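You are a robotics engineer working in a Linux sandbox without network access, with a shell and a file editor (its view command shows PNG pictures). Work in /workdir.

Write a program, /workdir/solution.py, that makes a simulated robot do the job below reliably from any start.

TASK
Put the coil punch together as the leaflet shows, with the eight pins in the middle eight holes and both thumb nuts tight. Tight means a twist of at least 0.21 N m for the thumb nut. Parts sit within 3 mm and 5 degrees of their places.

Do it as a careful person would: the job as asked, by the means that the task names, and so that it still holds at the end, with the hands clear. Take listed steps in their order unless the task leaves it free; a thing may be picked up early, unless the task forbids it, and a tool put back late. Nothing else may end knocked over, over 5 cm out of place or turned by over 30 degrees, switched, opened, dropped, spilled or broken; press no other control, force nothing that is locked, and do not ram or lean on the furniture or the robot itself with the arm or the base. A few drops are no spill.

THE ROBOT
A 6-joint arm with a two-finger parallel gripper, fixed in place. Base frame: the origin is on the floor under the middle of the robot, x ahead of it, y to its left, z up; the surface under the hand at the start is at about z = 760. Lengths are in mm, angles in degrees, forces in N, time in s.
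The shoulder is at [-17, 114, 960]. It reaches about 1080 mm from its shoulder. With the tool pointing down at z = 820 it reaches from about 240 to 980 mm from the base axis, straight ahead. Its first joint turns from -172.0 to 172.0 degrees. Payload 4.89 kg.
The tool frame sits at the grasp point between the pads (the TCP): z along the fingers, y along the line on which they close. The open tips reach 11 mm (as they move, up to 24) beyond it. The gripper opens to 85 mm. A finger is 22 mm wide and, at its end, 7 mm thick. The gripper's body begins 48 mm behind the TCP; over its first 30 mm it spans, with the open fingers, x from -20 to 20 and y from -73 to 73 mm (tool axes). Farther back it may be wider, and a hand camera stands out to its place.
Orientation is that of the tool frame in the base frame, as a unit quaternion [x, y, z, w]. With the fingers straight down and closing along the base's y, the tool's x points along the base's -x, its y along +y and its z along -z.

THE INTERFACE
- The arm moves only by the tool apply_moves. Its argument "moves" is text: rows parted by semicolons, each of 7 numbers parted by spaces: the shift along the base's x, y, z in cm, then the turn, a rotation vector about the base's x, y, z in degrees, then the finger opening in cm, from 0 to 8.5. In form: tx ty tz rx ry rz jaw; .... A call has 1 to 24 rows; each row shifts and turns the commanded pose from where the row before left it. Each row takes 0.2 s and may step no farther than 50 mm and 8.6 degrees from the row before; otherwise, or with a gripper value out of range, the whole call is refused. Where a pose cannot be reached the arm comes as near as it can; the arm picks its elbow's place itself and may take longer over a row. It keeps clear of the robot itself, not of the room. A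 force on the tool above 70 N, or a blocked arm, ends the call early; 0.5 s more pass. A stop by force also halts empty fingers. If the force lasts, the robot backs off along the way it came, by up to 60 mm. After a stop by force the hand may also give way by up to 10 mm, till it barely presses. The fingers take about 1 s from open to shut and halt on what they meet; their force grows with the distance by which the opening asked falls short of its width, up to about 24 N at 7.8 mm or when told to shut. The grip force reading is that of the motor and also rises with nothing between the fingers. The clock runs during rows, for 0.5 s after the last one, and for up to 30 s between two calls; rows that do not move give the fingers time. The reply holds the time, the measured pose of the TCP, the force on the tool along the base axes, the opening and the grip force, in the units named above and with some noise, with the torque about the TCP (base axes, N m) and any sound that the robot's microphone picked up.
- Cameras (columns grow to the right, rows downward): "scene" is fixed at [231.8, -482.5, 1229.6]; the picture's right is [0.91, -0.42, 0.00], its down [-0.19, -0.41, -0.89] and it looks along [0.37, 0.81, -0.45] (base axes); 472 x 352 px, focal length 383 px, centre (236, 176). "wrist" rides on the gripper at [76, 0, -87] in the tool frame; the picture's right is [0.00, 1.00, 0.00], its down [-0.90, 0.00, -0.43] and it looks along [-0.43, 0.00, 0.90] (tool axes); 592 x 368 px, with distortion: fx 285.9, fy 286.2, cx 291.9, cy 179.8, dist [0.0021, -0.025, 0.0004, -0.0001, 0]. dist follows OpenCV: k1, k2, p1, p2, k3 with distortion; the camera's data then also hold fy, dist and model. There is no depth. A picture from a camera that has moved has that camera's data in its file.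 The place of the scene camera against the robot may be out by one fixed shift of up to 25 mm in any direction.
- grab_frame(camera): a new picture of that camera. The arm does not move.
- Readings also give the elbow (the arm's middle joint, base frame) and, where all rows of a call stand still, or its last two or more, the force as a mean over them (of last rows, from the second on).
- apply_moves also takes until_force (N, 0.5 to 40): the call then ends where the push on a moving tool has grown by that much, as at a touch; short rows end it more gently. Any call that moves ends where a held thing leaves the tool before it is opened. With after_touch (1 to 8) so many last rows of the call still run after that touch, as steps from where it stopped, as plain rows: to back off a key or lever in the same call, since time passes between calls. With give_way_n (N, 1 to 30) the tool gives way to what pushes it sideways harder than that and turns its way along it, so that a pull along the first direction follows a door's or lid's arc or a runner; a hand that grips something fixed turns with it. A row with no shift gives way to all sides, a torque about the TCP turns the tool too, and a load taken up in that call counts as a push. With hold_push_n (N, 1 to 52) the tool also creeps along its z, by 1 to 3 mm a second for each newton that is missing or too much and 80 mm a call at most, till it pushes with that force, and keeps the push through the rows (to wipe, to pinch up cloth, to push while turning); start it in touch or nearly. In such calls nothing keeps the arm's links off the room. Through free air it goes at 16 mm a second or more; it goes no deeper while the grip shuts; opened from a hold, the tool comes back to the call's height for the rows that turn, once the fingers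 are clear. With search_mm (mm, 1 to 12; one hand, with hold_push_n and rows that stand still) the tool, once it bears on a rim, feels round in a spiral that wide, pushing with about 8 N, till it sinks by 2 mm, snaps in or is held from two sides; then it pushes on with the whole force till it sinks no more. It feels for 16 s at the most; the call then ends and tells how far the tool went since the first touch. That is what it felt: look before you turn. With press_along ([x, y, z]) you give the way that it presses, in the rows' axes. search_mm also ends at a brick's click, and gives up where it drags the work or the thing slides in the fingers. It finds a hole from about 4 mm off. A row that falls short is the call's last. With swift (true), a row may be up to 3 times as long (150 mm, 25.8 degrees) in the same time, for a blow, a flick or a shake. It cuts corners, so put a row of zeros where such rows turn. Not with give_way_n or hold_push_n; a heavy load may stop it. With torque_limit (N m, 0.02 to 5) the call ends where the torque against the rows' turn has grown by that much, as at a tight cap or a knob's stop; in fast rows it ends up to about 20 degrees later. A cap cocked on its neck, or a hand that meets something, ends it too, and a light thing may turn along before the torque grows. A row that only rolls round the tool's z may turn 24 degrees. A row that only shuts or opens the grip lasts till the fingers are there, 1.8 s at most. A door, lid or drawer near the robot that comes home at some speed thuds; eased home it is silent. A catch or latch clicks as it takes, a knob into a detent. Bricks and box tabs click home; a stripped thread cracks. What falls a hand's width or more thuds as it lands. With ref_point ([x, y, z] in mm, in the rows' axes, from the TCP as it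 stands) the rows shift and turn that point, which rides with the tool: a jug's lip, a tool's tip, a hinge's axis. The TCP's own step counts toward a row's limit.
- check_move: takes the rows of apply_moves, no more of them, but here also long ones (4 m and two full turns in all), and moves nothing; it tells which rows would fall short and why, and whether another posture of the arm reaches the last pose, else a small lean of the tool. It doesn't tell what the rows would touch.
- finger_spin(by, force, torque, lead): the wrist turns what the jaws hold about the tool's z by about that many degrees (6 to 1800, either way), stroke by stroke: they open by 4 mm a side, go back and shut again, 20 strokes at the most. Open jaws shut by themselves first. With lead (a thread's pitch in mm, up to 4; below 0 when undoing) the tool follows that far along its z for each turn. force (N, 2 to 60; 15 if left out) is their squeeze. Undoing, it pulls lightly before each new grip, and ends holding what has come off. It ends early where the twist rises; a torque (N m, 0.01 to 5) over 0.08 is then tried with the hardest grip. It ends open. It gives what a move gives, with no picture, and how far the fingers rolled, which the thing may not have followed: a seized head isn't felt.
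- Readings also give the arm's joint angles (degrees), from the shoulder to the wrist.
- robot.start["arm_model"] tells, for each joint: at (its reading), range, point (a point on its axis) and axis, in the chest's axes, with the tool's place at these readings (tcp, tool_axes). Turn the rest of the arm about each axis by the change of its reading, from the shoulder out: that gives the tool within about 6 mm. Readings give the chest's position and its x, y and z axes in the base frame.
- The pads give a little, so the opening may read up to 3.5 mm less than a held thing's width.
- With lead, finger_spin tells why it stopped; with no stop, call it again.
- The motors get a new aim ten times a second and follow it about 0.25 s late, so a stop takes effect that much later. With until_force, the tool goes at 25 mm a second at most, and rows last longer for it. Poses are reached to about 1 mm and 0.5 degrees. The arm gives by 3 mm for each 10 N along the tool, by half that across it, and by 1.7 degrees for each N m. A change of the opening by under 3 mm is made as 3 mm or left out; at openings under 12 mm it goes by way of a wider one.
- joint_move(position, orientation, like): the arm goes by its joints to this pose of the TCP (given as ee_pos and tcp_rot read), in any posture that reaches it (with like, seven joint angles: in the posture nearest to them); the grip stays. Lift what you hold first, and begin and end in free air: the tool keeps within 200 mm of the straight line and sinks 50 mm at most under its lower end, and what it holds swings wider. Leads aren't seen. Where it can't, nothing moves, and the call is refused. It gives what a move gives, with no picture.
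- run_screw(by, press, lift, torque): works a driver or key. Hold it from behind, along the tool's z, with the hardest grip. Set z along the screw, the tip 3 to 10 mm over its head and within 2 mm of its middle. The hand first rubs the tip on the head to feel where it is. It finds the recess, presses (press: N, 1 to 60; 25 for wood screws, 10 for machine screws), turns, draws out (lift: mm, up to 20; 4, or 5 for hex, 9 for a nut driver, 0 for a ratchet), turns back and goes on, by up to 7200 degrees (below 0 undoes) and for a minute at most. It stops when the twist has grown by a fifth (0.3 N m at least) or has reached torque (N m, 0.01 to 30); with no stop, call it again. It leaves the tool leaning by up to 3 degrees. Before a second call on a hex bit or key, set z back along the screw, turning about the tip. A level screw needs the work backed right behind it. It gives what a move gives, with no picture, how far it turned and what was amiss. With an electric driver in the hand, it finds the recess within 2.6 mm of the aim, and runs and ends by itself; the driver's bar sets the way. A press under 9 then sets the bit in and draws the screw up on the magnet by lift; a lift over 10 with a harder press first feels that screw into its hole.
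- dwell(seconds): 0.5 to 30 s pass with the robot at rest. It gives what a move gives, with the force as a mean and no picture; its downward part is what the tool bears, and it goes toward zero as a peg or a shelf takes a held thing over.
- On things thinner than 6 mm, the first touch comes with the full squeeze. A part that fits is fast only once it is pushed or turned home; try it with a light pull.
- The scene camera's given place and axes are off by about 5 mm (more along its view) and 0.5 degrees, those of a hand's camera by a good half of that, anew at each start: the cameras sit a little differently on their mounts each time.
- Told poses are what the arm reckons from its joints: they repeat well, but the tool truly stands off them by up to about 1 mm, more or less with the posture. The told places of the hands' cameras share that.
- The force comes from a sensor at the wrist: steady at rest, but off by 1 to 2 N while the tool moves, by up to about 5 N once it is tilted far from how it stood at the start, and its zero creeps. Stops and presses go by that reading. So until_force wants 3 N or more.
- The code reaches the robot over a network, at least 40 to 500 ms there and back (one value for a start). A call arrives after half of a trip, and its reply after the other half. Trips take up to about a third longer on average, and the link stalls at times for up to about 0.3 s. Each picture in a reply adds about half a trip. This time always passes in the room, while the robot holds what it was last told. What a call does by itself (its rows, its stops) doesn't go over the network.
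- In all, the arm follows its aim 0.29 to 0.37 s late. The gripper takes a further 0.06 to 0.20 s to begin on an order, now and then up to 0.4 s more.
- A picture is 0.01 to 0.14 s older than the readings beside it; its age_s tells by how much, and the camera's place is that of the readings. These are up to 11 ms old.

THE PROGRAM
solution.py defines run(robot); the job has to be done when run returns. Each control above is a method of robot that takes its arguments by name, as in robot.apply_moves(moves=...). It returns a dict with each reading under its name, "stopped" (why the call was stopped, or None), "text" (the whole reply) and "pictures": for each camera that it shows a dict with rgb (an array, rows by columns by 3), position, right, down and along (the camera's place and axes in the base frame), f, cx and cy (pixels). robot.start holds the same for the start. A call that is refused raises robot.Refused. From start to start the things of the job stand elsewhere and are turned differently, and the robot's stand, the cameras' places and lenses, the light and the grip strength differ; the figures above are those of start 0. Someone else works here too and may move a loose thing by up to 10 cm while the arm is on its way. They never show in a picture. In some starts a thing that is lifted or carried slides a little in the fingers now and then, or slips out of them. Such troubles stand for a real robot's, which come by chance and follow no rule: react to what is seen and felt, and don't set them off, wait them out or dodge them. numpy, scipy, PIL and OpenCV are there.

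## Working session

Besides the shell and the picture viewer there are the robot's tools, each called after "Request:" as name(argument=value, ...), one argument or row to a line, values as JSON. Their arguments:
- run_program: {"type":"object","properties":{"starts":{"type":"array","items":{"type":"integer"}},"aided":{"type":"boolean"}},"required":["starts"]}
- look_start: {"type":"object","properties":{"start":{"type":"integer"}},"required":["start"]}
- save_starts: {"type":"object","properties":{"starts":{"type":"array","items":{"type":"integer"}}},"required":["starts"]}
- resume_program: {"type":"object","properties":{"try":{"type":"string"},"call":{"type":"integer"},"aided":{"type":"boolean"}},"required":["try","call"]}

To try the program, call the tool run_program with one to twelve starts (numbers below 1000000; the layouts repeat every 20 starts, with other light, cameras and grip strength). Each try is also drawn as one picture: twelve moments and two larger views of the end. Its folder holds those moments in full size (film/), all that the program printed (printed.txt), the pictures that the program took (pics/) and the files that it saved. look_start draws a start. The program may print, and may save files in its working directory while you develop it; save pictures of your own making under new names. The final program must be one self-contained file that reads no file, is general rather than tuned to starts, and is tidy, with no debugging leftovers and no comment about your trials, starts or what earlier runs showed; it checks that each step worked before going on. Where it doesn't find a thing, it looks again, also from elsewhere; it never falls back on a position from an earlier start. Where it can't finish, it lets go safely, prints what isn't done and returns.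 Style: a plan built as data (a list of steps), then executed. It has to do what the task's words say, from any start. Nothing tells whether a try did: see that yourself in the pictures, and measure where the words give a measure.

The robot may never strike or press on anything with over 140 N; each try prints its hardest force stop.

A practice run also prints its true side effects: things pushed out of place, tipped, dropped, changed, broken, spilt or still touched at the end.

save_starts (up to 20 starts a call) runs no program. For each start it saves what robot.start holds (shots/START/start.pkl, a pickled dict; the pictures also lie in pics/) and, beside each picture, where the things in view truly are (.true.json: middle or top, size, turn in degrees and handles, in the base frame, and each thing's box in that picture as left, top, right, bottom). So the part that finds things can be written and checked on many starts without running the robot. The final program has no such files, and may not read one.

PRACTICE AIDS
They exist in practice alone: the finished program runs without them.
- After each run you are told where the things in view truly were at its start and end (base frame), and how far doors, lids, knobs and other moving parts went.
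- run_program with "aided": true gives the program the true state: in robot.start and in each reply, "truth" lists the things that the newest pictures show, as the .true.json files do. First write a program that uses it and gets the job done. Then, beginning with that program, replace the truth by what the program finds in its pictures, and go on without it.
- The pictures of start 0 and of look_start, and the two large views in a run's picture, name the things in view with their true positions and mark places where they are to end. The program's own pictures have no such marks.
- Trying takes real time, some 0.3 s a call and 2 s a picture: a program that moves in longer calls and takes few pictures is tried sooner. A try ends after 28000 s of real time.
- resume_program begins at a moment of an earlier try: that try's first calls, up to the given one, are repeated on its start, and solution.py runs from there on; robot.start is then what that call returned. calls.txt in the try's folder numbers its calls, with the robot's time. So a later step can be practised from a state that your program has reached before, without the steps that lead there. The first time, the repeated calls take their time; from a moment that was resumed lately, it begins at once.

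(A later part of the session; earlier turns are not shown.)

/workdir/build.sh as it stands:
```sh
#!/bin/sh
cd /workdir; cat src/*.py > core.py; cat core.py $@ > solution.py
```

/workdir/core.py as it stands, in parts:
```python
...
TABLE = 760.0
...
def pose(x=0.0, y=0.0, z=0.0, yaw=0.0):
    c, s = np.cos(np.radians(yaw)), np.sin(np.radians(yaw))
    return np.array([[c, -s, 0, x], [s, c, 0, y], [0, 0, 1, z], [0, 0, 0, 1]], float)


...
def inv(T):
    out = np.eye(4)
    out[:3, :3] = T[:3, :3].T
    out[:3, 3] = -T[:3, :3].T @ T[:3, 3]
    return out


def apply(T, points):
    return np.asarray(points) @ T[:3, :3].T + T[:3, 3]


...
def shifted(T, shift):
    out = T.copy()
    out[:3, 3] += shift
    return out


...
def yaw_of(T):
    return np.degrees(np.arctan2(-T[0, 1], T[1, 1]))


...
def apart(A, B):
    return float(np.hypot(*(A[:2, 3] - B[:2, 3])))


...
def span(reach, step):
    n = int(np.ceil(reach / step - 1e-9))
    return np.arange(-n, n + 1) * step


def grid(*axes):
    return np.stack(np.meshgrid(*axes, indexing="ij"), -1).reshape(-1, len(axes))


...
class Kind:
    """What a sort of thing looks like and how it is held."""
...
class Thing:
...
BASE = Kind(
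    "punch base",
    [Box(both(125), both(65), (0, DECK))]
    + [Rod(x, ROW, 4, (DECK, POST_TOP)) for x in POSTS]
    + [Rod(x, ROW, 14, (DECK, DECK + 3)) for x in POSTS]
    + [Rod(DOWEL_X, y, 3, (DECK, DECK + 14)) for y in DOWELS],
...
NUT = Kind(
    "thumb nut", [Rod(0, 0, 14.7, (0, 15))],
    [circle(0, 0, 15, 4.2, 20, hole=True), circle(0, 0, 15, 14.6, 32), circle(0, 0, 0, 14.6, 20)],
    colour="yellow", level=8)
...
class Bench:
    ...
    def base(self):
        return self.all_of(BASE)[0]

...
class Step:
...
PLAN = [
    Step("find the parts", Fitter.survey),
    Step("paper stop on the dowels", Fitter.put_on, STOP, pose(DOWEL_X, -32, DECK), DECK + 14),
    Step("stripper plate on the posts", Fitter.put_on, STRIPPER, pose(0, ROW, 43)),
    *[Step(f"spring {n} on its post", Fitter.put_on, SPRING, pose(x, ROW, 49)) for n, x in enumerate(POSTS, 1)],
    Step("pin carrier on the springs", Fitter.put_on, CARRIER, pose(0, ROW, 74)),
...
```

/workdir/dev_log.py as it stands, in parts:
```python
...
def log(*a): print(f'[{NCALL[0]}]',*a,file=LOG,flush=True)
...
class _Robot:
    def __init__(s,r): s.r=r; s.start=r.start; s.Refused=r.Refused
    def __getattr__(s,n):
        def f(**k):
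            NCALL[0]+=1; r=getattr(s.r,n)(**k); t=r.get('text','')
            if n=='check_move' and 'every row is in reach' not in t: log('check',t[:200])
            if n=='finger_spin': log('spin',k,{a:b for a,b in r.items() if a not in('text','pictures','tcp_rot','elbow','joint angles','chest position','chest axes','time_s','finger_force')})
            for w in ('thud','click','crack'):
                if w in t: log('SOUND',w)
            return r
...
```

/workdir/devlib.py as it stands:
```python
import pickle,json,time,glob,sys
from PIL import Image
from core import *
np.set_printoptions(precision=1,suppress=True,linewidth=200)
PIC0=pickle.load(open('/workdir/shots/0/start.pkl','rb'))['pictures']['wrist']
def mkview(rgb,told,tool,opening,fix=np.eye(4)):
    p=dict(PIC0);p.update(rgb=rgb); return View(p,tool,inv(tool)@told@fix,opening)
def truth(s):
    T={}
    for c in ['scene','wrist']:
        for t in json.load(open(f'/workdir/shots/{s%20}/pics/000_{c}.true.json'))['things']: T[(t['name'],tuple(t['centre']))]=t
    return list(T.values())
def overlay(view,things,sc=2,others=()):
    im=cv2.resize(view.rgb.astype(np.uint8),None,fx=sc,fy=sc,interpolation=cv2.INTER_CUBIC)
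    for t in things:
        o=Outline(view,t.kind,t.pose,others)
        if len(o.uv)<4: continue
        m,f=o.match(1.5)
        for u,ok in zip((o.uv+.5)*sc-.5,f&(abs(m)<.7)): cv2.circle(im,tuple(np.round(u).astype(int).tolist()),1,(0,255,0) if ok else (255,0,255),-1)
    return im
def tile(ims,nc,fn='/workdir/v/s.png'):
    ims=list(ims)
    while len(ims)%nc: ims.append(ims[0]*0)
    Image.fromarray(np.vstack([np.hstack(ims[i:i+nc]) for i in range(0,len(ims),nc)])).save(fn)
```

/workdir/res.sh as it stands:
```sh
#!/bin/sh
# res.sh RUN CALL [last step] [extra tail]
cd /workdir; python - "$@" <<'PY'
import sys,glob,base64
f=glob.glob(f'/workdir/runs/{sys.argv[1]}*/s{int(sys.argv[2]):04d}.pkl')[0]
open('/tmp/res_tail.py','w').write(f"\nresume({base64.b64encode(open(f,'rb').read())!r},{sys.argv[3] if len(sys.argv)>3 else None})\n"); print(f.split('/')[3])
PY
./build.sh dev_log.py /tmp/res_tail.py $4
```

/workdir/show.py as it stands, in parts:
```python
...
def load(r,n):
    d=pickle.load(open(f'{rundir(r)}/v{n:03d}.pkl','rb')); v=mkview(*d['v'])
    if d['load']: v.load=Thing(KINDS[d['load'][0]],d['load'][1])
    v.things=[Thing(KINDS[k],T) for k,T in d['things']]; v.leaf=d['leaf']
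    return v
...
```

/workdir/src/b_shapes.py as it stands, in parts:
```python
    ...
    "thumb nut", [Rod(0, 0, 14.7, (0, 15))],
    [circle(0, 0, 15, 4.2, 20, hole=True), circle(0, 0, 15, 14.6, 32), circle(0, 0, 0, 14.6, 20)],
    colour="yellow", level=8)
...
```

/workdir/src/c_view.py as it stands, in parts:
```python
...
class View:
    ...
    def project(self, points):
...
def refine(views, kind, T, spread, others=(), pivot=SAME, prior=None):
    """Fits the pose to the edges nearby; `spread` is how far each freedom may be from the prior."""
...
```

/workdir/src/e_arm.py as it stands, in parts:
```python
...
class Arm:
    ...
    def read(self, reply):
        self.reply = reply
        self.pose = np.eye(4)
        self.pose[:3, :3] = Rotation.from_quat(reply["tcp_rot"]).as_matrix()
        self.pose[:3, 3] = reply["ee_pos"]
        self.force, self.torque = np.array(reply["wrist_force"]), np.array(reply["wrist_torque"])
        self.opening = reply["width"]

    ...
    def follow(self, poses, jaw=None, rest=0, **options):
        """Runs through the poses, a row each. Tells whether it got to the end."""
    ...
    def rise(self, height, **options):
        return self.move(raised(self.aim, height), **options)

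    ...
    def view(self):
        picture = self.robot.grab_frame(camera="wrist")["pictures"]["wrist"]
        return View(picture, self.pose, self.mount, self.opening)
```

```bash
cd /workdir && ./lg 021 | grep -v 'fit measure punch pin\|move 8 {6} OK\|move 5 {3}\|fit calibrate' | cut -c1-150; ls runs/021_start15/s*.pkl | xargs -n1 basename | tr '\n' ' '
```

```text
[0] == 0 find the parts t=0 cpu=0
[3] leaflet [890. 380.] -97 0.54
[3] leaflet [890. 365.] -93 0.64
[35] calib [75.9 -0.22 -86.16] [-1.02 0.01 1.15 0.06 0.06 0.16] [738.38 214.3 760.] -91.15
[35] == 1 paper stop on the dowels t=61 cpu=21
[39] fit measure paper stop [15] d [0.05 0.71 -0.58 -0. -0. -0.12] at [611.7 -21.9 759.4] 174.76 sup 1.00/82
[42] settle [-0.09 -0.08 0.15] [-0.08 0.08 0.03]
[50] fit weigh_up paper stop [16] d [0.2 -0.14 0.04 -0.02 -0.46 0.46] at [714.1 222.6 910.3] -91.8 sup 0.96/56
[50] fit measure punch base [16] d [0.12 -0.23 -0.36 0. 0. 0.01] at [738.2 214.2 759.6] -91.14 sup 0.96/278
[54] settle [-0.06 -0.15 0.36] [0.06 -0.25 0.09]
[55] move 9 {5} OK z 76.6 F [0.9 -0.4 0.2] M [0.05 0.12 0.01] w 19.9
[56] move 2 {5} OK z 72.7 F [-0.2 0.2 0.9] M [-0.05 -0.03 0.] w 19.9
[60] fit confirm paper stop [17] d [-0.43 0.03 -0.42 -0.12 -0.02 0.03] at [707.4 277.7 799.2] -91.12 sup 1.00/76
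[60] == 2 stripper plate on the posts t=97 cpu=21
[64] fit measure stripper plate [18] d [-0.36 0.47 -0.36 0. -0. -0.02] at [663.7 511. 773.6] -90.54 sup 0.86/233
[67] settle [0.22 0.23 0.31] [0. 0.16 -0.13]
[75] fit weigh_up stripper plate [19] d [0.43 -0.11 -0.03 -0.02 0.04 0.07] at [706.9 189.9 911.] -91.09 sup 0.80/158
[75] fit measure punch base [19] d [0.29 0.24 0.11 -0. -0. -0.] at [738.4 213.9 759.8] -91.14 sup 0.98/175
[84] settle [0.05 0.14 0.28] [0.12 0.05 0.03]
[85] move 9 {5} OK z 141.0 F [-0.2 -0.2 -2.3] M [0.02 -0.04 0.01] w 34.1
[87] move 25 {5} OK z 68.2 F [-0.6 -0.1 -2.5] M [0. -0.09 0.] w 34.1
[91] fit confirm stripper plate [20] d [0.14 0.2 0.15 0.03 -0.02 -0.06] at [763.6 213.2 802.9] -91.2 sup 0.85/218
[91] == 3 spring 1 on its post t=144 cpu=22
[95] fit measure die spring [21] d [0.11 0.44 -0.23 -0. 0. 0.] at [613. 332.8 759.8] -100.0 sup 0.85/81
[99] settle [0.4 0.01 -0.43] [-0.15 0.21 -0.04]
[107] fit weigh_up die spring [22] d [0.29 -0.18 0.07 0.2 0.08 -0.] at [738.7 234.4 912.1] -91.07 sup 0.63/49
[107] fit weigh_up die spring [22] d [0.7 -0.33 -1.18 -0.11 0.83 -0.] at [739.5 234.8 910.4] -91.08 sup 0.63/51
[107] fit measure punch base [22] d [0.49 -0.12 -0.04 -0. 0. 0.05] at [738.3 214.5 759.7] -91.09 sup 0.97/145
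[113] settle [-0.06 0.22 -0.28] [-0.22 -0.08 0.1]
[114] move 9 {5} OK z 156.0 F [-0.5 0.4 0.2] M [-0.08 -0.08 0.01] w 17.5
[115] move 23 {5} OK z 89.5 F [-0.2 -0.3 -0.3] M [0.01 -0.04 0.] w 17.5
[119] fit confirm die spring [23] d [-0.26 -0. 0.44 -0.21 0.03 -0.] at [765.1 312.2 809.2] -91.09 sup 0.81/69
[119] == 4 spring 2 on its post t=187 cpu=23
[123] fit measure die spring [24] d [0.29 -0.3 -0.13 -0. 0. 0.] at [466.5 -24.9 759.9] -100.0 sup 0.83/81
[126] settle [-0.12 -0.19 0.27] [0.23 -0.04 0.17]
[134] fit weigh_up die spring [25] d [0.25 0.13 0.23 0.29 -0.46 0.] at [711.8 180.8 910.1] -91.19 sup 0.75/53
[134] fit measure punch base [25] d [-0.21 0.03 0.42 0. 0. -0.13] at [738.3 214.7 760.1] -91.21 sup 0.94/135
[140] settle [0.19 0.01 0.1] [-0.36 -0.13 -0.02]
[141] move 9 {5} OK z 156.3 F [-0.6 0. -0.5] M [-0.02 -0.11 0.02] w 18.0
[142] move 23 {5} OK z 90.0 F [0.1 -0.4 0.2] M [0.04 -0.01 0.02] w 18.0
[146] fit confirm die spring [26] d [-0.31 -0.41 -0.43 0.04 0.15 -0.] at [760.8 116.5 808.7] -91.21 sup 0.85/61
[146] == 5 pin carrier on the springs t=229 cpu=24
[150] fit measure pin carrier [27] d [0.14 0.01 -0.31 -0. -0. -0.09] at [728.2 510.9 773.7] -90.54 sup 1.00/203
[152] settle [0.04 -0.33 -0.54] [-0.16 0.16 -0.06]
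[160] fit weigh_up pin carrier [28] d [0.31 -0.1 0.19 -0.02 -0.12 0.02] at [707. 187.9 910.5] -91.05 sup 0.85/156
[160] fit measure punch base [28] d [-0.45 -0.11 -0.15 -0. 0. 0.08] at [738.2 214.1 760.] -91.13 sup 0.99/68
[166] settle [0.16 0.1 -0.41] [-0.04 -0.1 0.08]
[167] move 9 {5} OK z 143.4 F [-0.1 0. -1.9] M [-0.01 -0.02 0.] w 34.1
[168] move 14 {5} OK z 101.9 F [-0.7 0. -2.1] M [-0.01 -0.09 0.01] w 34.1
[172] fit confirm pin carrier [29] d [0.4 0.29 -0.23 0.04 -0.16 -0.08] at [763.5 213.2 833.8] -91.21 sup 0.96/188
[172] == 6 pin 1 in its hole t=269 cpu=25
[183] settle [-0.49 0.02 0.01] [-0.06 0.1 0.07]
[192] fit weigh_up punch pin [31] d [0.26 -0.25 0.02 0.31 -0.29 -0.] at [795.1 260.2 857.5] -91.39 sup 0.82/57
[192] fit measure pin carrier [31] d [0.09 -0.32 -0.16 0. -0. -0.06] at [763.7 213.6 833.8] -91.19 sup 0.97/137
[197] settle [0.09 0.09 0.53] [0.1 0.21 0.2]
[198] move 9 {4} OK z 146.0 F [-0.3 -0.3 -0.3] M [0.02 -0.04 0.02] w 10.8
[199] move 11 {5} OK z 113.7 F [-0.2 0.2 0.2] M [-0.02 -0.02 0.02] w 10.8
[203] fit confirm punch pin [32] d [-0.54 0.16 -2.01 -0.05 -0.17 0.] at [764.2 258.6 803.] -91.13 sup 0.86/28
[203] == 7 pin 2 in its hole t=319 cpu=26
[210] settle [0.04 -0.1 -0.09] [0.07 0.09 0.06]
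[219] fit weigh_up punch pin [34] d [0.42 -0.22 -0.08 -0. -0.27 -0.] at [793.8 244.9 857.6] -90.92 sup 0.85/54
[219] fit measure pin carrier [34] d [0.03 0.28 -0.02 -0. -0. 0.08] at [764. 213.5 833.8] -91.12 sup 0.97/124
[224] settle [-0.21 0.1 -0.01] [-0.33 -0.08 -0.2]
[225] move 9 {4} OK z 146.5 F [-0.6 -0.2 0.3] M [0.02 -0.04 0.03] w 10.8
[226] move 11 {5} OK z 114.3 F [-0.2 -0.6 0.2] M [0.07 0. 0.03] w 10.8
[230] fit confirm punch pin [35] d [-0.21 0.53 -2.04 -0.14 -0.07 0.] at [764.3 245.6 802.9] -91.13 sup 0.79/28
[230] == 8 pin 3 in its hole t=361 cpu=27
[241] settle [0.43 -0.1 0.] [-0.26 -0.02 -0.19]
[250] fit weigh_up punch pin [37] d [0.64 -0.15 0.22 -0.47 -0.44 -0.] at [794.5 230.5 857.5] -91.0 sup 0.93/55
[250] fit measure pin carrier [37] d [0.18 0.36 -0.04 -0. 0. -0.78] at [763.5 213.4 833.8] -91.11 sup 0.98/122
[259] settle [0.02 0.06 0.09] [0.39 -0.04 -0.11]
[260] move 9 {4} OK z 146.9 F [-0.3 -0.2 0.4] M [0.02 -0.04 0.02] w 10.8
[261] move 11 {5} OK z 114.8 F [-0.1 -0.4 0.] M [0.03 -0.03 0.01] w 10.8
[265] fit confirm punch pin [38] d [-0.55 0.24 -1.95 -0.07 -0.17 0.] at [763.8 233.2 803.] -91.13 sup 0.86/28
[265] == 9 pin 4 in its hole t=416 cpu=28
[274] settle [0.3 -0.12 0.16] [0.16 0.02 0.06]
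[283] fit weigh_up punch pin [40] d [0.14 -0.32 0.18 -0.44 -0.3 -0.] at [794.9 220.4 858.] -91.24 sup 0.93/56
[283] fit measure pin carrier [40] d [0.31 0.39 0.05 -0. -0. -0.06] at [763.9 213.8 833.8] -91.16 sup 0.99/114
[288] settle [-0.15 0.03 0.52] [-0.21 -0.05 0.08]
[289] move 9 {4} OK z 146.0 F [-0.8 -0.3 0.2] M [0.04 -0.08 0.01] w 10.8
[290] move 11 {5} OK z 114.3 F [-0.7 -0.3 0.] M [0.05 -0.08 0.04] w 10.8
[294] fit confirm punch pin [41] d [-0.36 0.73 -1.69 -0.14 -0.12 0.] at [764. 220.3 803.3] -91.13 sup 0.77/30
[294] == 10 pin 5 in its hole t=462 cpu=28
[305] settle [0.38 0.12 -0.18] [-0.31 0.08 -0.19]
[314] fit weigh_up punch pin [43] d [0.32 -0.22 0.16 -0.36 -0.36 -0.] at [795.9 208.5 857.8] -91.08 sup 0.89/55
[314] fit measure pin carrier [43] d [0.08 0.12 0.13 -0. -0. 0.03] at [764. 213.7 833.9] -91.13 sup 0.97/110
[324] settle [0.18 -0. 0.08] [0.21 -0.03 -0.05]
[325] move 9 {4} OK z 146.5 F [-0.8 -0.4 -0.1] M [0.04 -0.11 0.02] w 10.8
[326] move 11 {5} OK z 115.2 F [-0.7 -0.5 -0.2] M [0.06 -0.11 0.03] w 10.8
[330] fit confirm punch pin [44] d [-0.62 0.75 -1.84 -0.18 -0.19 0.] at [763.8 207.9 803.2] -91.13 sup 0.82/28
[330] == 11 pin 6 in its hole t=518 cpu=29
[336] settle [0.15 0.12 -0.34] [-0.31 -0.19 -0.03]
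[345] fit weigh_up punch pin [46] d [0. -0.08 0.09 -0.26 -0.31 0.] at [795. 194.7 857.1] -91.01 sup 0.93/56
[345] fit measure pin carrier [46] d [-0.19 -0.05 0.01 -0. -0. 0.08] at [764. 213.9 833.9] -91.04 sup 0.98/102
[355] settle [-0.12 0.2 0.48] [0.24 0.18 -0.04]
[356] move 9 {4} OK z 146.9 F [0.1 -0.8 0.3] M [0.09 0. 0.] w 10.8
[357] move 11 {5} OK z 114.9 F [-0.3 -0.9 0.6] M [0.08 -0.08 0.02] w 10.8
[361] fit confirm punch pin [47] d [-0.93 0.09 -1.3 -0.03 -0.26 0.] at [762.9 195.5 803.7] -91.13 sup 0.77/30
[361] == 12 pin 7 in its hole t=566 cpu=30
[367] settle [-0.05 -0.02 0.48] [-0.12 0.23 -0.17]
[375] fit weigh_up punch pin [49] d [0.15 -0.25 0.14 0.38 -0.48 -0.] at [795. 182.8 857.8] -91.1 sup 0.93/55
[375] fit measure pin carrier [49] d [0.5 0.12 0.11 -0. -0. -0.06] at [764.1 214.2 834.1] -91.1 sup 0.96/92
[381] settle [-0.14 -0.12 0.31] [-0.17 -0.08 -0.]
[382] move 9 {4} OK z 146.2 F [-0.4 -0.8 0.5] M [0.09 -0.06 0.01] w 10.8
[383] move 11 {5} OK z 114.6 F [-0.5 -0.9 0.5] M [0.12 -0.08 0.] w 10.8
[387] fit confirm punch pin [50] d [-0.84 0.9 -1.13 -0.18 -0.23 0.] at [763.5 182.7 803.9] -91.13 sup 0.83/30
[387] == 13 pin 8 in its hole t=604 cpu=31
[392] settle [-0.17 0.32 0.37] [-0.34 0.05 -0.15]
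[400] fit weigh_up punch pin [52] d [0.4 -0.27 0.11 -0.56 -0.36 0.] at [793.4 166.9 857.9] -91.04 sup 0.93/54
[400] fit measure pin carrier [52] d [0. 0.83 -0.02 -0. 0. -0.92] at [764.1 214.2 834.] -91.05 sup 0.92/84
[404] settle [-0.04 -0.04 -0.62] [-0.01 0.03 -0.01]
[405] move 9 {4} OK z 146.7 F [-0.7 -0.6 0.2] M [0.05 -0.1 0.01] w 10.8
[406] move 11 {5} OK z 114.9 F [-0.4 -0.7 0.8] M [0.07 -0.07 0.01] w 10.8
[410] fit confirm punch pin [53] d [-0.77 0.93 -1.56 -0.23 -0.23 0.] at [763.2 170. 803.4] -91.13 sup 0.83/30
[410] == 14 pressure bar on the posts t=640 cpu=32
[414] fit measure pressure bar [54] d [1.3 0.35 0.61 -0. -0. -0.14] at [510.2 527.9 760.6] -72.22 sup 0.98/132
[415] settle [0. 0.06 -0.09] [-0.07 -0.09 -0.2]
[423] fit weigh_up pressure bar [55] d [0. -0.16 0.43 -0. -0.46 0.04] at [708.5 188.8 910.5] -90.88 sup 0.98/57
[423] fit measure punch base [55] d [-0.01 0.39 -0.32 -0. 0. 0.03] at [738.6 214.1 759.7] -91.1 sup 1.00/43
[434] settle [0.07 0. 0.18] [0.1 0.06 0.03]
[435] move 9 {5} OK z 151.1 F [0. -0.1 -1.] M [0. -0.02 0.03] w 28.1
[436] move 10 {5} OK z 121.7 F [0.4 -2.4 -0.9] M [-0.03 -0.1 -0.02] w 28.1
[440] fit confirm pressure bar [56] d [2.08 -0.46 0.3 0.02 -0.08 -0.02] at [763.1 211.6 846.] -91.11 sup 0.92/121
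[440] == 15 nut t=683 cpu=33
[444] fit measure thumb nut [57] d [0.48 -0.43 0.13 -0. 0. -0.] at [596.2 -103.3 760.1] -140.0 sup 0.89/63
[448] settle [0.03 -0.24 0.37] [-0.11 0.02 0.15]
[456] fit weigh_up thumb nut [58] d [0.5 -0.15 -0.18 -0.04 -0.23 -0.] at [738.6 235.4 909.9] -90.78 sup 0.82/57
[456] fit measure punch base [58] d [-0.06 -0.28 -0.08 0. 0. -0.08] at [738.3 214.2 759.6] -91.17 sup 1.00/88
[460] settle [-0.14 0.08 -0.13] [-0.02 -0.1 -0.28]
[460] END
s0000.pkl s0035.pkl s0060.pkl s0091.pkl s0119.pkl s0146.pkl s0172.pkl s0203.pkl s0230.pkl s0265.pkl s0294.pkl s0330.pkl s0361.pkl s0387.pkl s0410.pkl s0440.pkl s0460.pkl 
```

```bash
cd /workdir && cat > /tmp/x.py <<'EOF'
def _exp(f,s):
    a=f.arm; r=a.robot
    a.rise(-9,step=1,until_force=4); log('nut z',(a.pose@f.hold)[2,3]-TABLE); f.view()
    for i in range(8):
        rep=r.finger_spin(by=720 if i else 360,force=15,torque=0.3,lead=1.25); a.read(rep); a.aim=a.pose
        log(rep['text'][:600]); log('nut z',(a.pose@f.hold)[2,3]-TABLE,'yaw',yaw_of(a.pose),'t',rep['time_s'])
        if i in(0,3): f.view()
    f.view()
PLAN[:]=[Step('x',_exp)]
EOF
./res.sh 021 460 None /tmp/x.py
```

```text
021_start15
```

Request:
resume_program(
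  try="021_start15",
  call=460,
)

```text
start 15: the program ran to its end; ended at 711 s after 0 calls; force stops 0; side effects: die nut0 is still touched; picture: runs/022_start15/film.png
truly, at the start (base frame, mm): punch base middle [738.0, 215.0, 823.0], turned -91.0 degrees; chip tray middle [905.0, 34.0, 775.0], turned -177.0 degrees; paper stop middle [612.0, -22.0, 770.0], turned -5.0 degrees; stripper plate middle [663.0, 511.0, 777.0], turned -90.0 degrees; pin carrier middle [728.0, 511.0, 780.0], turned -90.0 degrees; pressure bar middle [510.0, 529.0, 770.0], turned 108.0 degrees; punch pin middle [687.0, 10.0, 790.0], turned -78.0 degrees; punch pin middle [693.0, -19.0, 790.0], turned -78.0 degrees; punch pin middle [699.0, -49.0, 790.0], turned -78.0 degrees; punch pin middle [705.0, -78.0, 790.0], turned -78.0 degrees; punch pin middle [722.0, 17.0, 790.0], turned -78.0 degrees; punch pin middle [728.0, -12.0, 790.0], turned -78.0 degrees; punch pin middle [734.0, -41.0, 790.0], turned -78.0 degrees; punch pin middle [741.0, -71.0, 790.0], turned -78.0 degrees; die spring middle [467.0, -25.0, 772.0], turned -23.0 degrees; die spring middle [613.0, 333.0, 772.0], turned 9.0 degrees
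truly, at the end (base frame, mm): punch base middle [738.0, 215.0, 823.0], turned -91.0 degrees; chip tray middle [905.0, 34.0, 775.0], turned -177.0 degrees; paper stop middle [708.0, 278.0, 810.0], turned 89.0 degrees; stripper plate middle [763.0, 214.0, 806.0], turned -91.0 degrees; pin carrier middle [764.0, 215.0, 840.0], turned -91.0 degrees; pressure bar middle [763.0, 215.0, 856.0], turned 89.0 degrees; die spring middle [761.0, 117.0, 821.0], turned -15.0 degrees; thumb nut middle [766.0, 313.0, 895.0], turned -65.0 degrees; thumb nut middle [513.0, -180.0, 767.0], turned 131.0 degrees; leaflet middle [980.0, 355.0, 893.0], turned -96.0 degrees; bar rest middle [728.0, 511.0, 767.0], turned -90.0 degrees; pin block middle [714.0, -30.0, 774.0], turned -78.0 degrees
CRASH on.py", line 1057, in __init__
    self.arm = Arm(robot)
               ~~~^^^^^^^
  File "solution.py", line 870, in __init__
    self.mount = inv(self.pose) @ told_pose(robot.start["pictures"]["wrist"])
                                            ~~~~~~~~~~~~~~~~~~~~~~~^^^^^^^^^
KeyError: 'wrist'
```

```bash
cd /workdir && head -c 2500 runs/022*/log.txt; echo; echo ......; grep -a 'spin\|nut z' runs/022*/log.txt | grep -v 'finger_spin' | cut -c1-420 | tail -16
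```

```text
[0] Traceback (most recent call last):
  File "solution.py", line 1503, in run
    try: _run(_Robot(robot))
         ~~~~^^^^^^^^^^^^^^^
  File "solution.py", line 1431, in run
    fitter = Fitter(robot)
  File "solution.py", line 1444, in w
    r=f(*a,**k)
  File "solution.py", line 1057, in __init__
    self.arm = Arm(robot)
               ~~~^^^^^^^
  File "solution.py", line 870, in __init__
    self.mount = inv(self.pose) @ told_pose(robot.start["pictures"]["wrist"])
                                            ~~~~~~~~~~~~~~~~~~~~~~~^^^^^^^^^
KeyError: 'wrist'

[0] END

......
```

```bash
cd /workdir && python - <<'EOF'
s=open('dev_log.py').read()
s=s.replace("s.r=r; s.start=r.start; s.Refused=r.Refused","""
        s.r=r; s.start=dict(r.start); s.Refused=r.Refused
        if STATE: s.start['pictures']={'wrist':dict(right=[1,0,0],down=[0,1,0],along=[0,0,1],position=[0,0,0])}""")
open('dev_log.py','w').write(s)
EOF
./res.sh 021 460 None /tmp/x.py
```

```text
021_start15
```

Request:
resume_program(
  try="021_start15",
  call=460,
)

```text
start 15: the program ran to its end; ended at 751 s after 13 calls; force stops 0; side effects: none; picture: runs/023_start15/film.png
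truly, at the start (base frame, mm): punch base middle [738.0, 215.0, 823.0], turned -91.0 degrees; chip tray middle [905.0, 34.0, 775.0], turned -177.0 degrees; paper stop middle [612.0, -22.0, 770.0], turned -5.0 degrees; stripper plate middle [663.0, 511.0, 777.0], turned -90.0 degrees; pin carrier middle [728.0, 511.0, 780.0], turned -90.0 degrees; pressure bar middle [510.0, 529.0, 770.0], turned 108.0 degrees; punch pin middle [687.0, 10.0, 790.0], turned -78.0 degrees; punch pin middle [693.0, -19.0, 790.0], turned -78.0 degrees; punch pin middle [699.0, -49.0, 790.0], turned -78.0 degrees; punch pin middle [705.0, -78.0, 790.0], turned -78.0 degrees; punch pin middle [722.0, 17.0, 790.0], turned -78.0 degrees; punch pin middle [728.0, -12.0, 790.0], turned -78.0 degrees; punch pin middle [734.0, -41.0, 790.0], turned -78.0 degrees; punch pin middle [741.0, -71.0, 790.0], turned -78.0 degrees; die spring middle [467.0, -25.0, 772.0], turned -23.0 degrees; die spring middle [613.0, 333.0, 772.0], turned 9.0 degrees
truly, at the end (base frame, mm): punch base middle [738.0, 215.0, 823.0], turned -91.0 degrees; chip tray middle [905.0, 34.0, 775.0], turned -177.0 degrees; paper stop middle [708.0, 278.0, 810.0], turned 89.0 degrees; stripper plate middle [763.0, 214.0, 806.0], turned -91.0 degrees; pin carrier middle [764.0, 215.0, 840.0], turned -91.0 degrees; pressure bar middle [763.0, 215.0, 856.0], turned 89.0 degrees; die spring middle [761.0, 117.0, 821.0], turned -15.0 degrees; thumb nut middle [765.0, 312.0, 882.0], turned 116.0 degrees; thumb nut middle [513.0, -180.0, 767.0], turned 131.0 degrees; leaflet middle [980.0, 355.0, 893.0], turned -96.0 degrees; bar rest middle [728.0, 511.0, 767.0], turned -90.0 degrees; pin block middle [714.0, -30.0, 774.0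], turned -78.0 degrees
```

```bash
cd /workdir && head -c 1800 runs/023*/log.txt; echo; echo ......; grep -a 'spin\|nut z' runs/023*/log.txt | grep -v 'finger_spin' | cut -c1-420 | tail -16
```

```text
[461]   move 9 {'until_force': 4} STOP row 6: F z 152.0 F [-0.3 -0.8  0.7] M [ 0.12 -0.08 -0.01] w 30.0
[461] nut z 125.51450987800843
[462] view 0
[463] spin {'by': 360, 'force': 15, 'torque': 0.3, 'lead': 1.25} {'stopped': 'the grip shut on nothing', 'ee_pos': [765.7, 312.8, 913.5], 'wrist_force': [-0.5, -1.1, 0.1], 'mean force': [-1.39, -0.06, 4.66], 'wrist_torque': [0.15, -0.07, 0.01], 'width': 0.0, 'fingers rolled': 170.0, 'strokes': 2}
[463] time_s: 734.5
ee_pos: [765.7, 312.8, 913.5]
tcp_rot: [-0.332, 0.943, -0.002, -0.006]
wrist_force: [-0.5, -1.1, 0.1]
mean force: [-1.39, -0.06, 4.66]
wrist_torque: [0.15, -0.07, 0.01]
width: 0.0
finger_force: 27.4
joint angles: [14.0, 42.7, 0.0, 64.5, 106.6, 90.3, -24.8]
elbow: [338.3, 77.0, 1272.0]
chest position: [0.2, -0.0, 960.0]
chest axes: [[1.0, 0.0, 0.0], [0.0, 1.0, 0.0], [0.0, 0.0, 1.0]]
fingers rolled: 170.0
strokes: 2
stopped: the grip shut on nothing
[463] nut z 127.01593563265601 yaw 38.79097977559678 t 734.5
[464] view 1
[465] spin {'by': 720, 'force': 15, 'torque': 0.3, 'lead': 1.25} {'stopped': 'the jaws are shut, and hold nothing', 'ee_pos': [765.7, 313.0, 913.9], 'wrist_force': [-0.5, -0.9, 0.1], 'mean force': [-0.51, -0.86, 0.28], 'wrist_torque': [0.11, -0.07, 0.01], 'width': 0.0, 'fingers rolled': 0.0, 'strokes': 0}
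[465] time_s: 736.9
ee_pos: [765.7, 313.0, 913.9]
tcp_rot: [-0.332, 0.943, -0.002, -0.005]
wrist_force: [-0.5, -0.9, 0.1]
mean force: [-0.51, -0.86, 0.28]
wrist_torque: [0.11, -0.07, 0.01]
width: 0.0
finger_force: 27.9
joint angles: [14.0, 42.7, 0.0, 64.4, 106.6, 90.3, -24.8]
elbow: [338.3, 77.0, 1272.0]
chest position: [0.2, -0.0, 960.0]
chest axes: [[1.0, 0.0, 0.0], [0.0, 1.0, 0.0], [0.0, 0.0, 1.0]]
fingers rolled: 0.0
strokes: 0
stopped: the jaws are shut, and hold nothing
[465] nut z 127.4149
......
[463] spin {'by': 360, 'force': 15, 'torque': 0.3, 'lead': 1.25} {'stopped': 'the grip shut on nothing', 'ee_pos': [765.7, 312.8, 913.5], 'wrist_force': [-0.5, -1.1, 0.1], 'mean force': [-1.39, -0.06, 4.66], 'wrist_torque': [0.15, -0.07, 0.01], 'width': 0.0, 'fingers rolled': 170.0, 'strokes': 2}
[463] nut z 127.01593563265601 yaw 38.79097977559678 t 734.5
[465] spin {'by': 720, 'force': 15, 'torque': 0.3, 'lead': 1.25} {'stopped': 'the jaws are shut, and hold nothing', 'ee_pos': [765.7, 313.0, 913.9], 'wrist_force': [-0.5, -0.9, 0.1], 'mean force': [-0.51, -0.86, 0.28], 'wrist_torque': [0.11, -0.07, 0.01], 'width': 0.0, 'fingers rolled': 0.0, 'strokes': 0}
[465] nut z 127.4149622422068 yaw 38.7911960915925 t 736.9
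[466] spin {'by': 720, 'force': 15, 'torque': 0.3, 'lead': 1.25} {'stopped': 'the jaws are shut, and hold nothing', 'ee_pos': [765.8, 313.0, 914.0], 'wrist_force': [-0.4, -0.7, 0.5], 'mean force': [-0.5, -0.82, 0.27], 'wrist_torque': [0.08, -0.06, 0.01], 'width': 0.0, 'fingers rolled': 0.0, 'strokes': 0}
[466] nut z 127.51496224220682 yaw 38.7911960915925 t 739.1
[467] spin {'by': 720, 'force': 15, 'torque': 0.3, 'lead': 1.25} {'stopped': 'the jaws are shut, and hold nothing', 'ee_pos': [765.8, 313.0, 914.0], 'wrist_force': [-0.5, -1.0, 0.1], 'mean force': [-0.52, -0.79, 0.24], 'wrist_torque': [0.13, -0.07, 0.0], 'width': 0.0, 'fingers rolled': 0.0, 'strokes': 0}
[467] nut z 127.51496224220682 yaw 38.7911960915925 t 741.4
[469] spin {'by': 720, 'force': 15, 'torque': 0.3, 'lead': 1.25} {'stopped': 'the jaws are shut, and hold nothing', 'ee_pos': [765.8, 313.0, 914.0], 'wrist_force': [-0.2, -0.6, 0.6], 'mean force': [-0.51, -0.81, 0.24], 'wrist_torque': [0.08, -0.03, 0.0], 'width': 0.0, 'fingers rolled': 0.0, 'strokes': 0}
[469] nut z 127.51496224220682 yaw 38.7911960915925 t 743.8
[470] spin {'by': 720, 'force': 15, 'torque': 0.3, 'lead': 1.25} {'stopped': 'the jaws are shut, and hold nothing', 'ee_pos': [765.8, 313.0, 914.0], 'wrist_force': [-0.6, -0.6, 0.4], 'mean force': [-0.5, -0.77, 0.22], 'wrist_torque': [0.08, -0.09, 0.0], 'width': 0.0, 'fingers rolled': 0.0, 'strokes': 0}
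[470] nut z 127.51496224220682 yaw 38.7911960915925 t 746.0
[471] spin {'by': 720, 'force': 15, 'torque': 0.3, 'lead': 1.25} {'stopped': 'the jaws are shut, and hold nothing', 'ee_pos': [765.8, 313.0, 914.0], 'wrist_force': [-0.4, -0.4, 0.3], 'mean force': [-0.49, -0.73, 0.21], 'wrist_torque': [0.04, -0.06, 0.0], 'width': 0.0, 'fingers rolled': 0.0, 'strokes': 0}
[471] nut z 127.51496224220682 yaw 38.7911960915925 t 748.2
[472] spin {'by': 720, 'force': 15, 'torque': 0.3, 'lead': 1.25} {'stopped': 'the jaws are shut, and hold nothing', 'ee_pos': [765.8, 313.0, 914.0], 'wrist_force': [-0.4, -0.8, 0.3], 'mean force': [-0.48, -0.76, 0.23], 'wrist_torque': [0.09, -0.06, 0.0], 'width': 0.0, 'fingers rolled': 0.0, 'strokes': 0}
[472] nut z 127.51496224220682 yaw 38.7911960915925 t 750.4
```

```bash
cd /workdir && OMP_NUM_THREADS=1 python show.py 023 2 2 "(150,440,90,330)" 0 1; cp v/s.png v/s1.png;  OMP_NUM_THREADS=1 python show.py 021 1.2 2 None 54o 56o
```

```text
(no output)
```

View /workdir/v/s1.png

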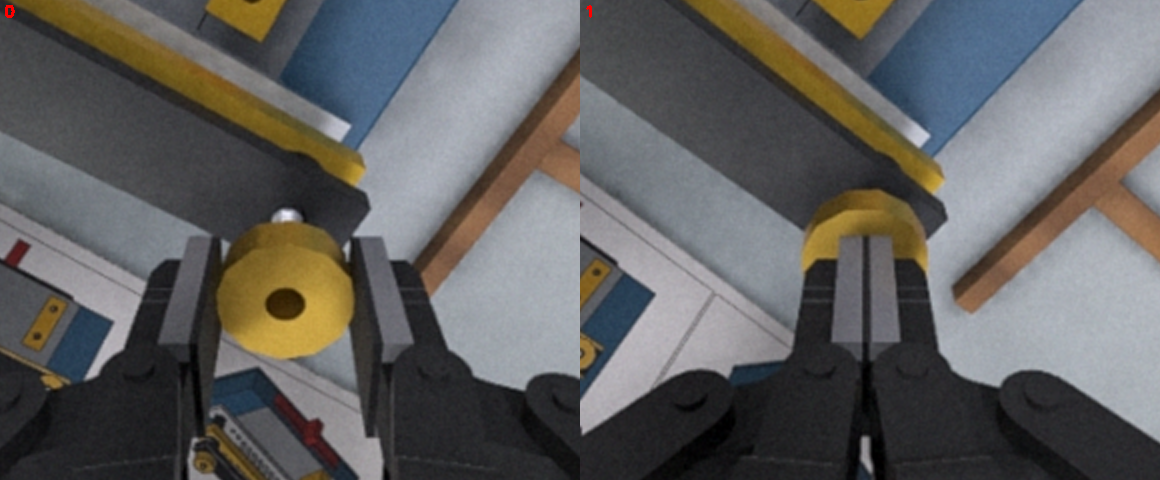

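View /workdir/v/s.png

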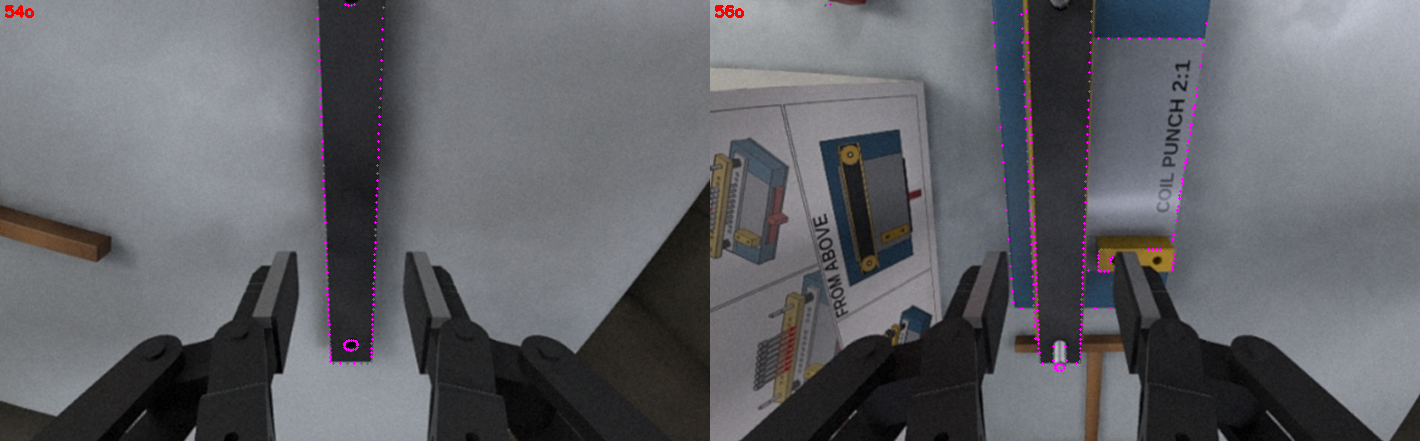

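```bash
cd /workdir && cat > t_c.py <<'EOF'
from show import *
np.set_printoptions(precision=2,suppress=True,linewidth=200)
ims=[]
for n in (57,58):
    v=load('021',n); L=v.load or min([t for t in v.things if t.kind is NUT],key=lambda t:apart(t.pose,v.tool)); v.load=None
    print('prior in tool',(inv(v.tool)@L.pose)[:3,3])
    for name,k in (('all',NUT),('hole',Kind('n',NUT.solids,NUT.edges[:1])),('top',Kind('n',NUT.solids,NUT.edges[1:2])),('bottom',Kind('n',NUT.solids,NUT.edges[2:]))):
        f=refine([v],k,L.pose,(2,2,0,0,0,0)); print(n,name,(inv(v.tool)@f.pose)[:3,3],f.support,f.count)
    f=refine([v],NUT,L.pose,(2,2,0.3,0,0,0)); c=v.project(apply(f.pose,[0,0,8])).astype(int); s=6
    ims.append(overlay(v,[Thing(NUT,f.pose)],s)[(c[1]-50)*s:(c[1]+50)*s,(c[0]-50)*s:(c[0]+50)*s])
tile(ims,2)
EOF
OMP_NUM_THREADS=1 python t_c.py
```

```text
prior in tool [-0.8  -0.97 96.3 ]
57 all [-0.25 -1.17 96.3 ] 0.8888888888888888 63
57 hole [-0.33 -1.22 96.3 ] 1.0 20
57 top [-0.23 -1.15 96.3 ] 1.0 32
57 bottom [-2.1  -1.54 96.29] 0.7272727272727273 11
prior in tool [-0.21  0.   26.67]
58 all [ 0.17 -0.15 26.67] 0.8245614035087719 57
58 hole [ 0.19 -0.16 26.67] 1.0 20
58 top [ 0.12 -0.15 26.67] 0.8518518518518519 27
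58 bottom [ 0.12  0.86 26.67] 0.3333333333333333 9
```

View /workdir/v/s.png

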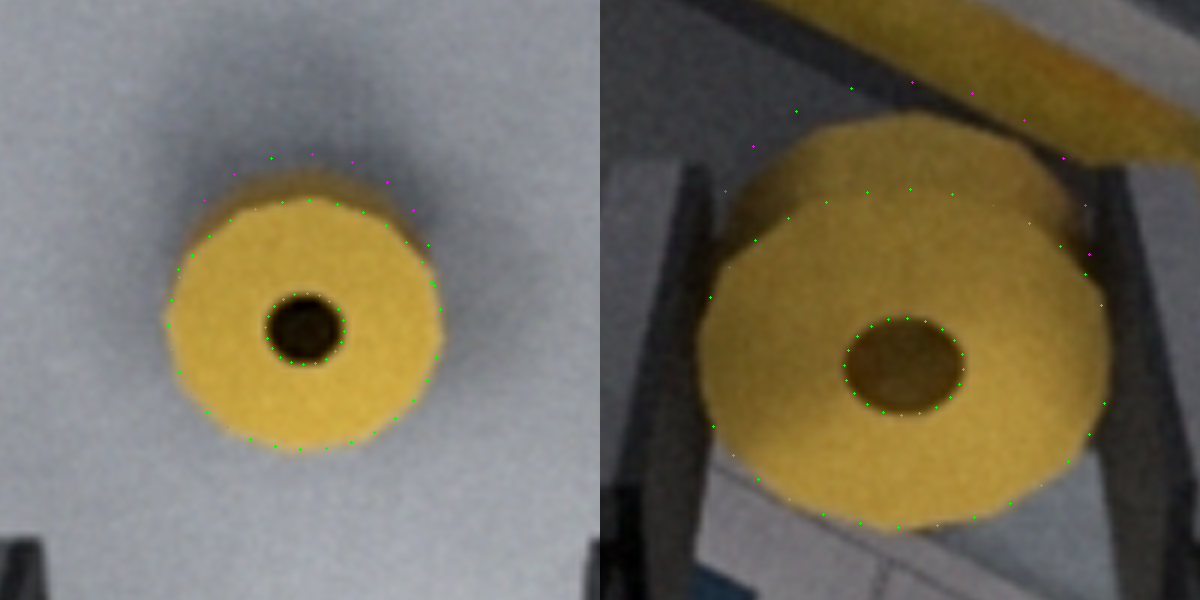

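```bash
cd /workdir && sed -i 's/circle(0, 0, 15, 14.6, 32), circle(0, 0, 0, 14.6, 20)\]/circle(0, 0, 15, 14.6, 32), circle(0, 0, 4.7, 14.6, 20)]/' src/b_shapes.py && cat > /tmp/x.py <<'EOF'
def _exp(f,s):
    a=f.arm; r=a.robot; A=a.aim.copy(); post=apply(f.bench.base.pose,[-98,25,125]); best=None
    for x,y in [(0,0)]+list(grid(span(.8,.4),span(.8,.4))):
        B=shifted(A,[x,y,0]); a.follow([shifted(B,[1.5,1.5,1.5]),B],rest=1); d=((a.pose@f.hold)[:3,3]-post)
        ok=a.rise(-7,step=1,until_force=3); log('X',d[:2].round(2),ok,((a.pose@f.hold)[2,3]-TABLE).round(1),a.force)
        a.rise(A[2,3]-a.aim[2,3],step=4)
PLAN[:]=[Step('x',_exp)]
EOF
./res.sh 021 460 None /tmp/x.py
```

```text
021_start15
```

Request:
resume_program(
  try="021_start15",
  call=460,
)

```text
start 15: the program ran to its end; ended at 817 s after 78 calls; force stops 0; side effects: die nut0 is still touched; picture: runs/024_start15/film.png
truly, at the start (base frame, mm): punch base middle [738.0, 215.0, 823.0], turned -91.0 degrees; chip tray middle [905.0, 34.0, 775.0], turned -177.0 degrees; paper stop middle [612.0, -22.0, 770.0], turned -5.0 degrees; stripper plate middle [663.0, 511.0, 777.0], turned -90.0 degrees; pin carrier middle [728.0, 511.0, 780.0], turned -90.0 degrees; pressure bar middle [510.0, 529.0, 770.0], turned 108.0 degrees; punch pin middle [687.0, 10.0, 790.0], turned -78.0 degrees; punch pin middle [693.0, -19.0, 790.0], turned -78.0 degrees; punch pin middle [699.0, -49.0, 790.0], turned -78.0 degrees; punch pin middle [705.0, -78.0, 790.0], turned -78.0 degrees; punch pin middle [722.0, 17.0, 790.0], turned -78.0 degrees; punch pin middle [728.0, -12.0, 790.0], turned -78.0 degrees; punch pin middle [734.0, -41.0, 790.0], turned -78.0 degrees; punch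 pin middle [741.0, -71.0, 790.0], turned -78.0 degrees; die spring middle [467.0, -25.0, 772.0], turned -23.0 degrees; die spring middle [613.0, 333.0, 772.0], turned 9.0 degrees
truly, at the end (base frame, mm): punch base middle [738.0, 215.0, 823.0], turned -91.0 degrees; chip tray middle [905.0, 34.0, 775.0], turned -177.0 degrees; paper stop middle [708.0, 278.0, 810.0], turned 89.0 degrees; stripper plate middle [763.0, 214.0, 806.0], turned -91.0 degrees; pin carrier middle [764.0, 215.0, 840.0], turned -91.0 degrees; pressure bar middle [763.0, 215.0, 856.0], turned 89.0 degrees; die spring middle [761.0, 117.0, 821.0], turned -15.0 degrees; thumb nut middle [767.0, 312.0, 895.0], turned -66.0 degrees; thumb nut middle [513.0, -180.0, 767.0], turned 131.0 degrees; leaflet middle [980.0, 355.0, 893.0], turned -96.0 degrees; bar rest middle [728.0, 511.0, 767.0], turned -90.0 degrees; pin block middle [714.0, -30.0, 774.0], turned -78.0 degrees
```

```bash
cd /workdir && grep -a '] X\|Error' runs/024*/log.txt | cut -d' ' -f3-
```

```text
[ 0.04 -0.08] False 125.0 [-1.2 -1.   0.1]
[ 0.04 -1.48] False 125.5 [-0.4 -0.3  0.3]
[-0.26 -1.78] False 125.5 [-0.2 -0.7  0.5]
[-0.68 -0.85] True 120.3 [-0.7 -0.5  0.4]
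[-0.38 -0.55] True 120.1 [-1.  -0.6 -0.1]
[-0.48 -0.55] True 120.2 [ 0.  -0.4 -0.4]
[-0.68 -2.15] False 125.7 [ 0.2 -1.   0.5]
[ 0.39 -1.96] False 125.4 [-0.3 -0.6  0.2]
[-0.01 -1.09] False 125.5 [-0.1 -1.1  0.6]
[-0.48 -0.35] True 120.1 [-0.4 -0.5 -0.5]
[-0.48 -0.25] True 120.1 [-0.2 -0.3 -0.5]
[-0.38 -1.75] False 125.6 [-0.6 -0.3  0.8]
[ 0.29 -1.09] False 125.6 [-0.3 -0.8  0.2]
[ 0.7  -1.16] False 125.3 [-0.9 -0.6  0.3]
[ 0.62 -1.15] False 125.1 [-0.6  0.3  0.1]
[ 0.7  -0.54] False 125.3 [-1.1  0.3  0.8]
[ 1.04 -1.98] False 125.3 [ 0.  -0.8  0.5]
[ 0.74 -1.88] False 125.6 [-0.5 -0.1  0.2]
[-0.24 -0.78] False 124.8 [-0.5  0.   0.2]
[ 1.63 -1.  ] False 125.4 [-0.2 -0.8  0.5]
[0.44 0.03] False 125.3 [ 0.4 -0.4  0.3]
[ 1.43 -2.1 ] False 125.3 [-0.5 -0.5  0.2]
[ 0.85 -1.05] False 125.4 [ 0.1 -0.7  0.6]
[ 1.16 -1.7 ] False 125.4 [-0.2  0.   0.8]
[ 1.11 -0.39] False 125.3 [-0.2 -0.6  0.6]
[ 0.92 -0.58] False 125.6 [ 0.5 -0.2  0.6]
```

```bash
cd /workdir && ./build.sh dev_log.py && cat > t_c.py <<'EOF'
from show import *
np.set_printoptions(precision=2,suppress=True,linewidth=200)
ims=[]
for r,n in (('021',58),('023',0),('023',1),('021',56),('021',55),('021',22),('021',23),('021',19),('021',20),('021',16),('021',17)):
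    v=load(r,n); b=[t for t in v.things if t.kind is BASE][0]
    oth=[t for t in v.things if t is not b and not (v.load and np.allclose(t.pose,v.load.pose))]
    f=refine([v],BASE,b.pose,(3,3,.7,0,0,3),oth); g=refine([v],BASE,b.pose,(3,3,0,0,0,3),oth)
    print(r,n,v.tool[:3,3],round(yaw_of(v.tool)),'post',apply(f.pose,[-98,25,0]),yaw_of(f.pose).round(2),'%.2f/%d'%(f.support,f.count),'z fixed',apply(g.pose,[-98,25,0]),yaw_of(g.pose).round(2))
    if len(ims)<2: ims.append(overlay(v,[Thing(BASE,f.pose)],2,oth)[:500,200:900])
    if v.load and v.load.kind is NUT:
        L=v.load; v.load=None; k=refine([v],NUT,L.pose,(2,2,.3,.3,.3,0)); print('   nut',k.pose[:3,3],(inv(v.tool)@k.pose)[:3,3],k.support)
tile(ims,2)
EOF
OMP_NUM_THREADS=1 python t_c.py
```

```text
021 58 [738.8 235.6 936.4] 29 post [765.3  311.68 759.58] -91.17 1.00/88 z fixed [765.29 311.68 759.67] -91.18
   nut [738.65 235.41 909.82] [ 0.18 -0.15 26.58] 0.9464285714285714
023 0 [766. 312. 912.] 29 post [764.39 311.81 759.54] -91.26 0.93/27 z fixed [764.4  311.8  759.58] -91.26
   nut [765.71 311.74 885.38] [ 0.1  -0.1  26.62] 0.9107142857142857
023 1 [765.7 312.8 913.5] 39 post [764.73 312.07 759.58] -91.11 0.86/29 z fixed [764.73 312.07 759.58] -91.11
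   nut [764.96 313.97 887.04] [-0.49  1.37 26.46] 0.4
021 56 [763.  213.3 949.1] 89 post [765.07 311.62 759.9 ] -91.05 0.89/84 z fixed [765.04 311.62 759.67] -91.06
021 55 [708.3 189.  943.2] 89 post [765.44 311.64 759.67] -91.1 1.00/43 z fixed [765.3  311.64 759.99] -91.09
021 22 [738.5 234.7 949.5] 29 post [765.14 311.99 759.72] -91.09 0.97/145 z fixed [765.14 311.99 759.75] -91.09
021 23 [765.2 311.9 916.7] 29 post [764.51 312.11 759.95] -91.28 0.89/75 z fixed [764.58 312.17 759.72] -91.26
021 19 [706.9 190.5 933.2] 89 post [765.34 311.38 759.75] -91.14 0.98/175 z fixed [765.37 311.39 759.64] -91.14
021 20 [763.5 213.7 893.6] 89 post [765.59 311.75 760.01] -91.2 0.92/118 z fixed [765.59 311.75 759.75] -91.2
021 16 [714.  222.7 939.6] -1 post [765.1  311.67 759.64] -91.14 0.96/278 z fixed [765.   311.68 760.  ] -91.15
021 17 [707.3 277.7 897.4] -1 post [765.05 312.14 759.39] -91.18 0.95/233 z fixed [764.89 312.23 759.64] -91.16
```

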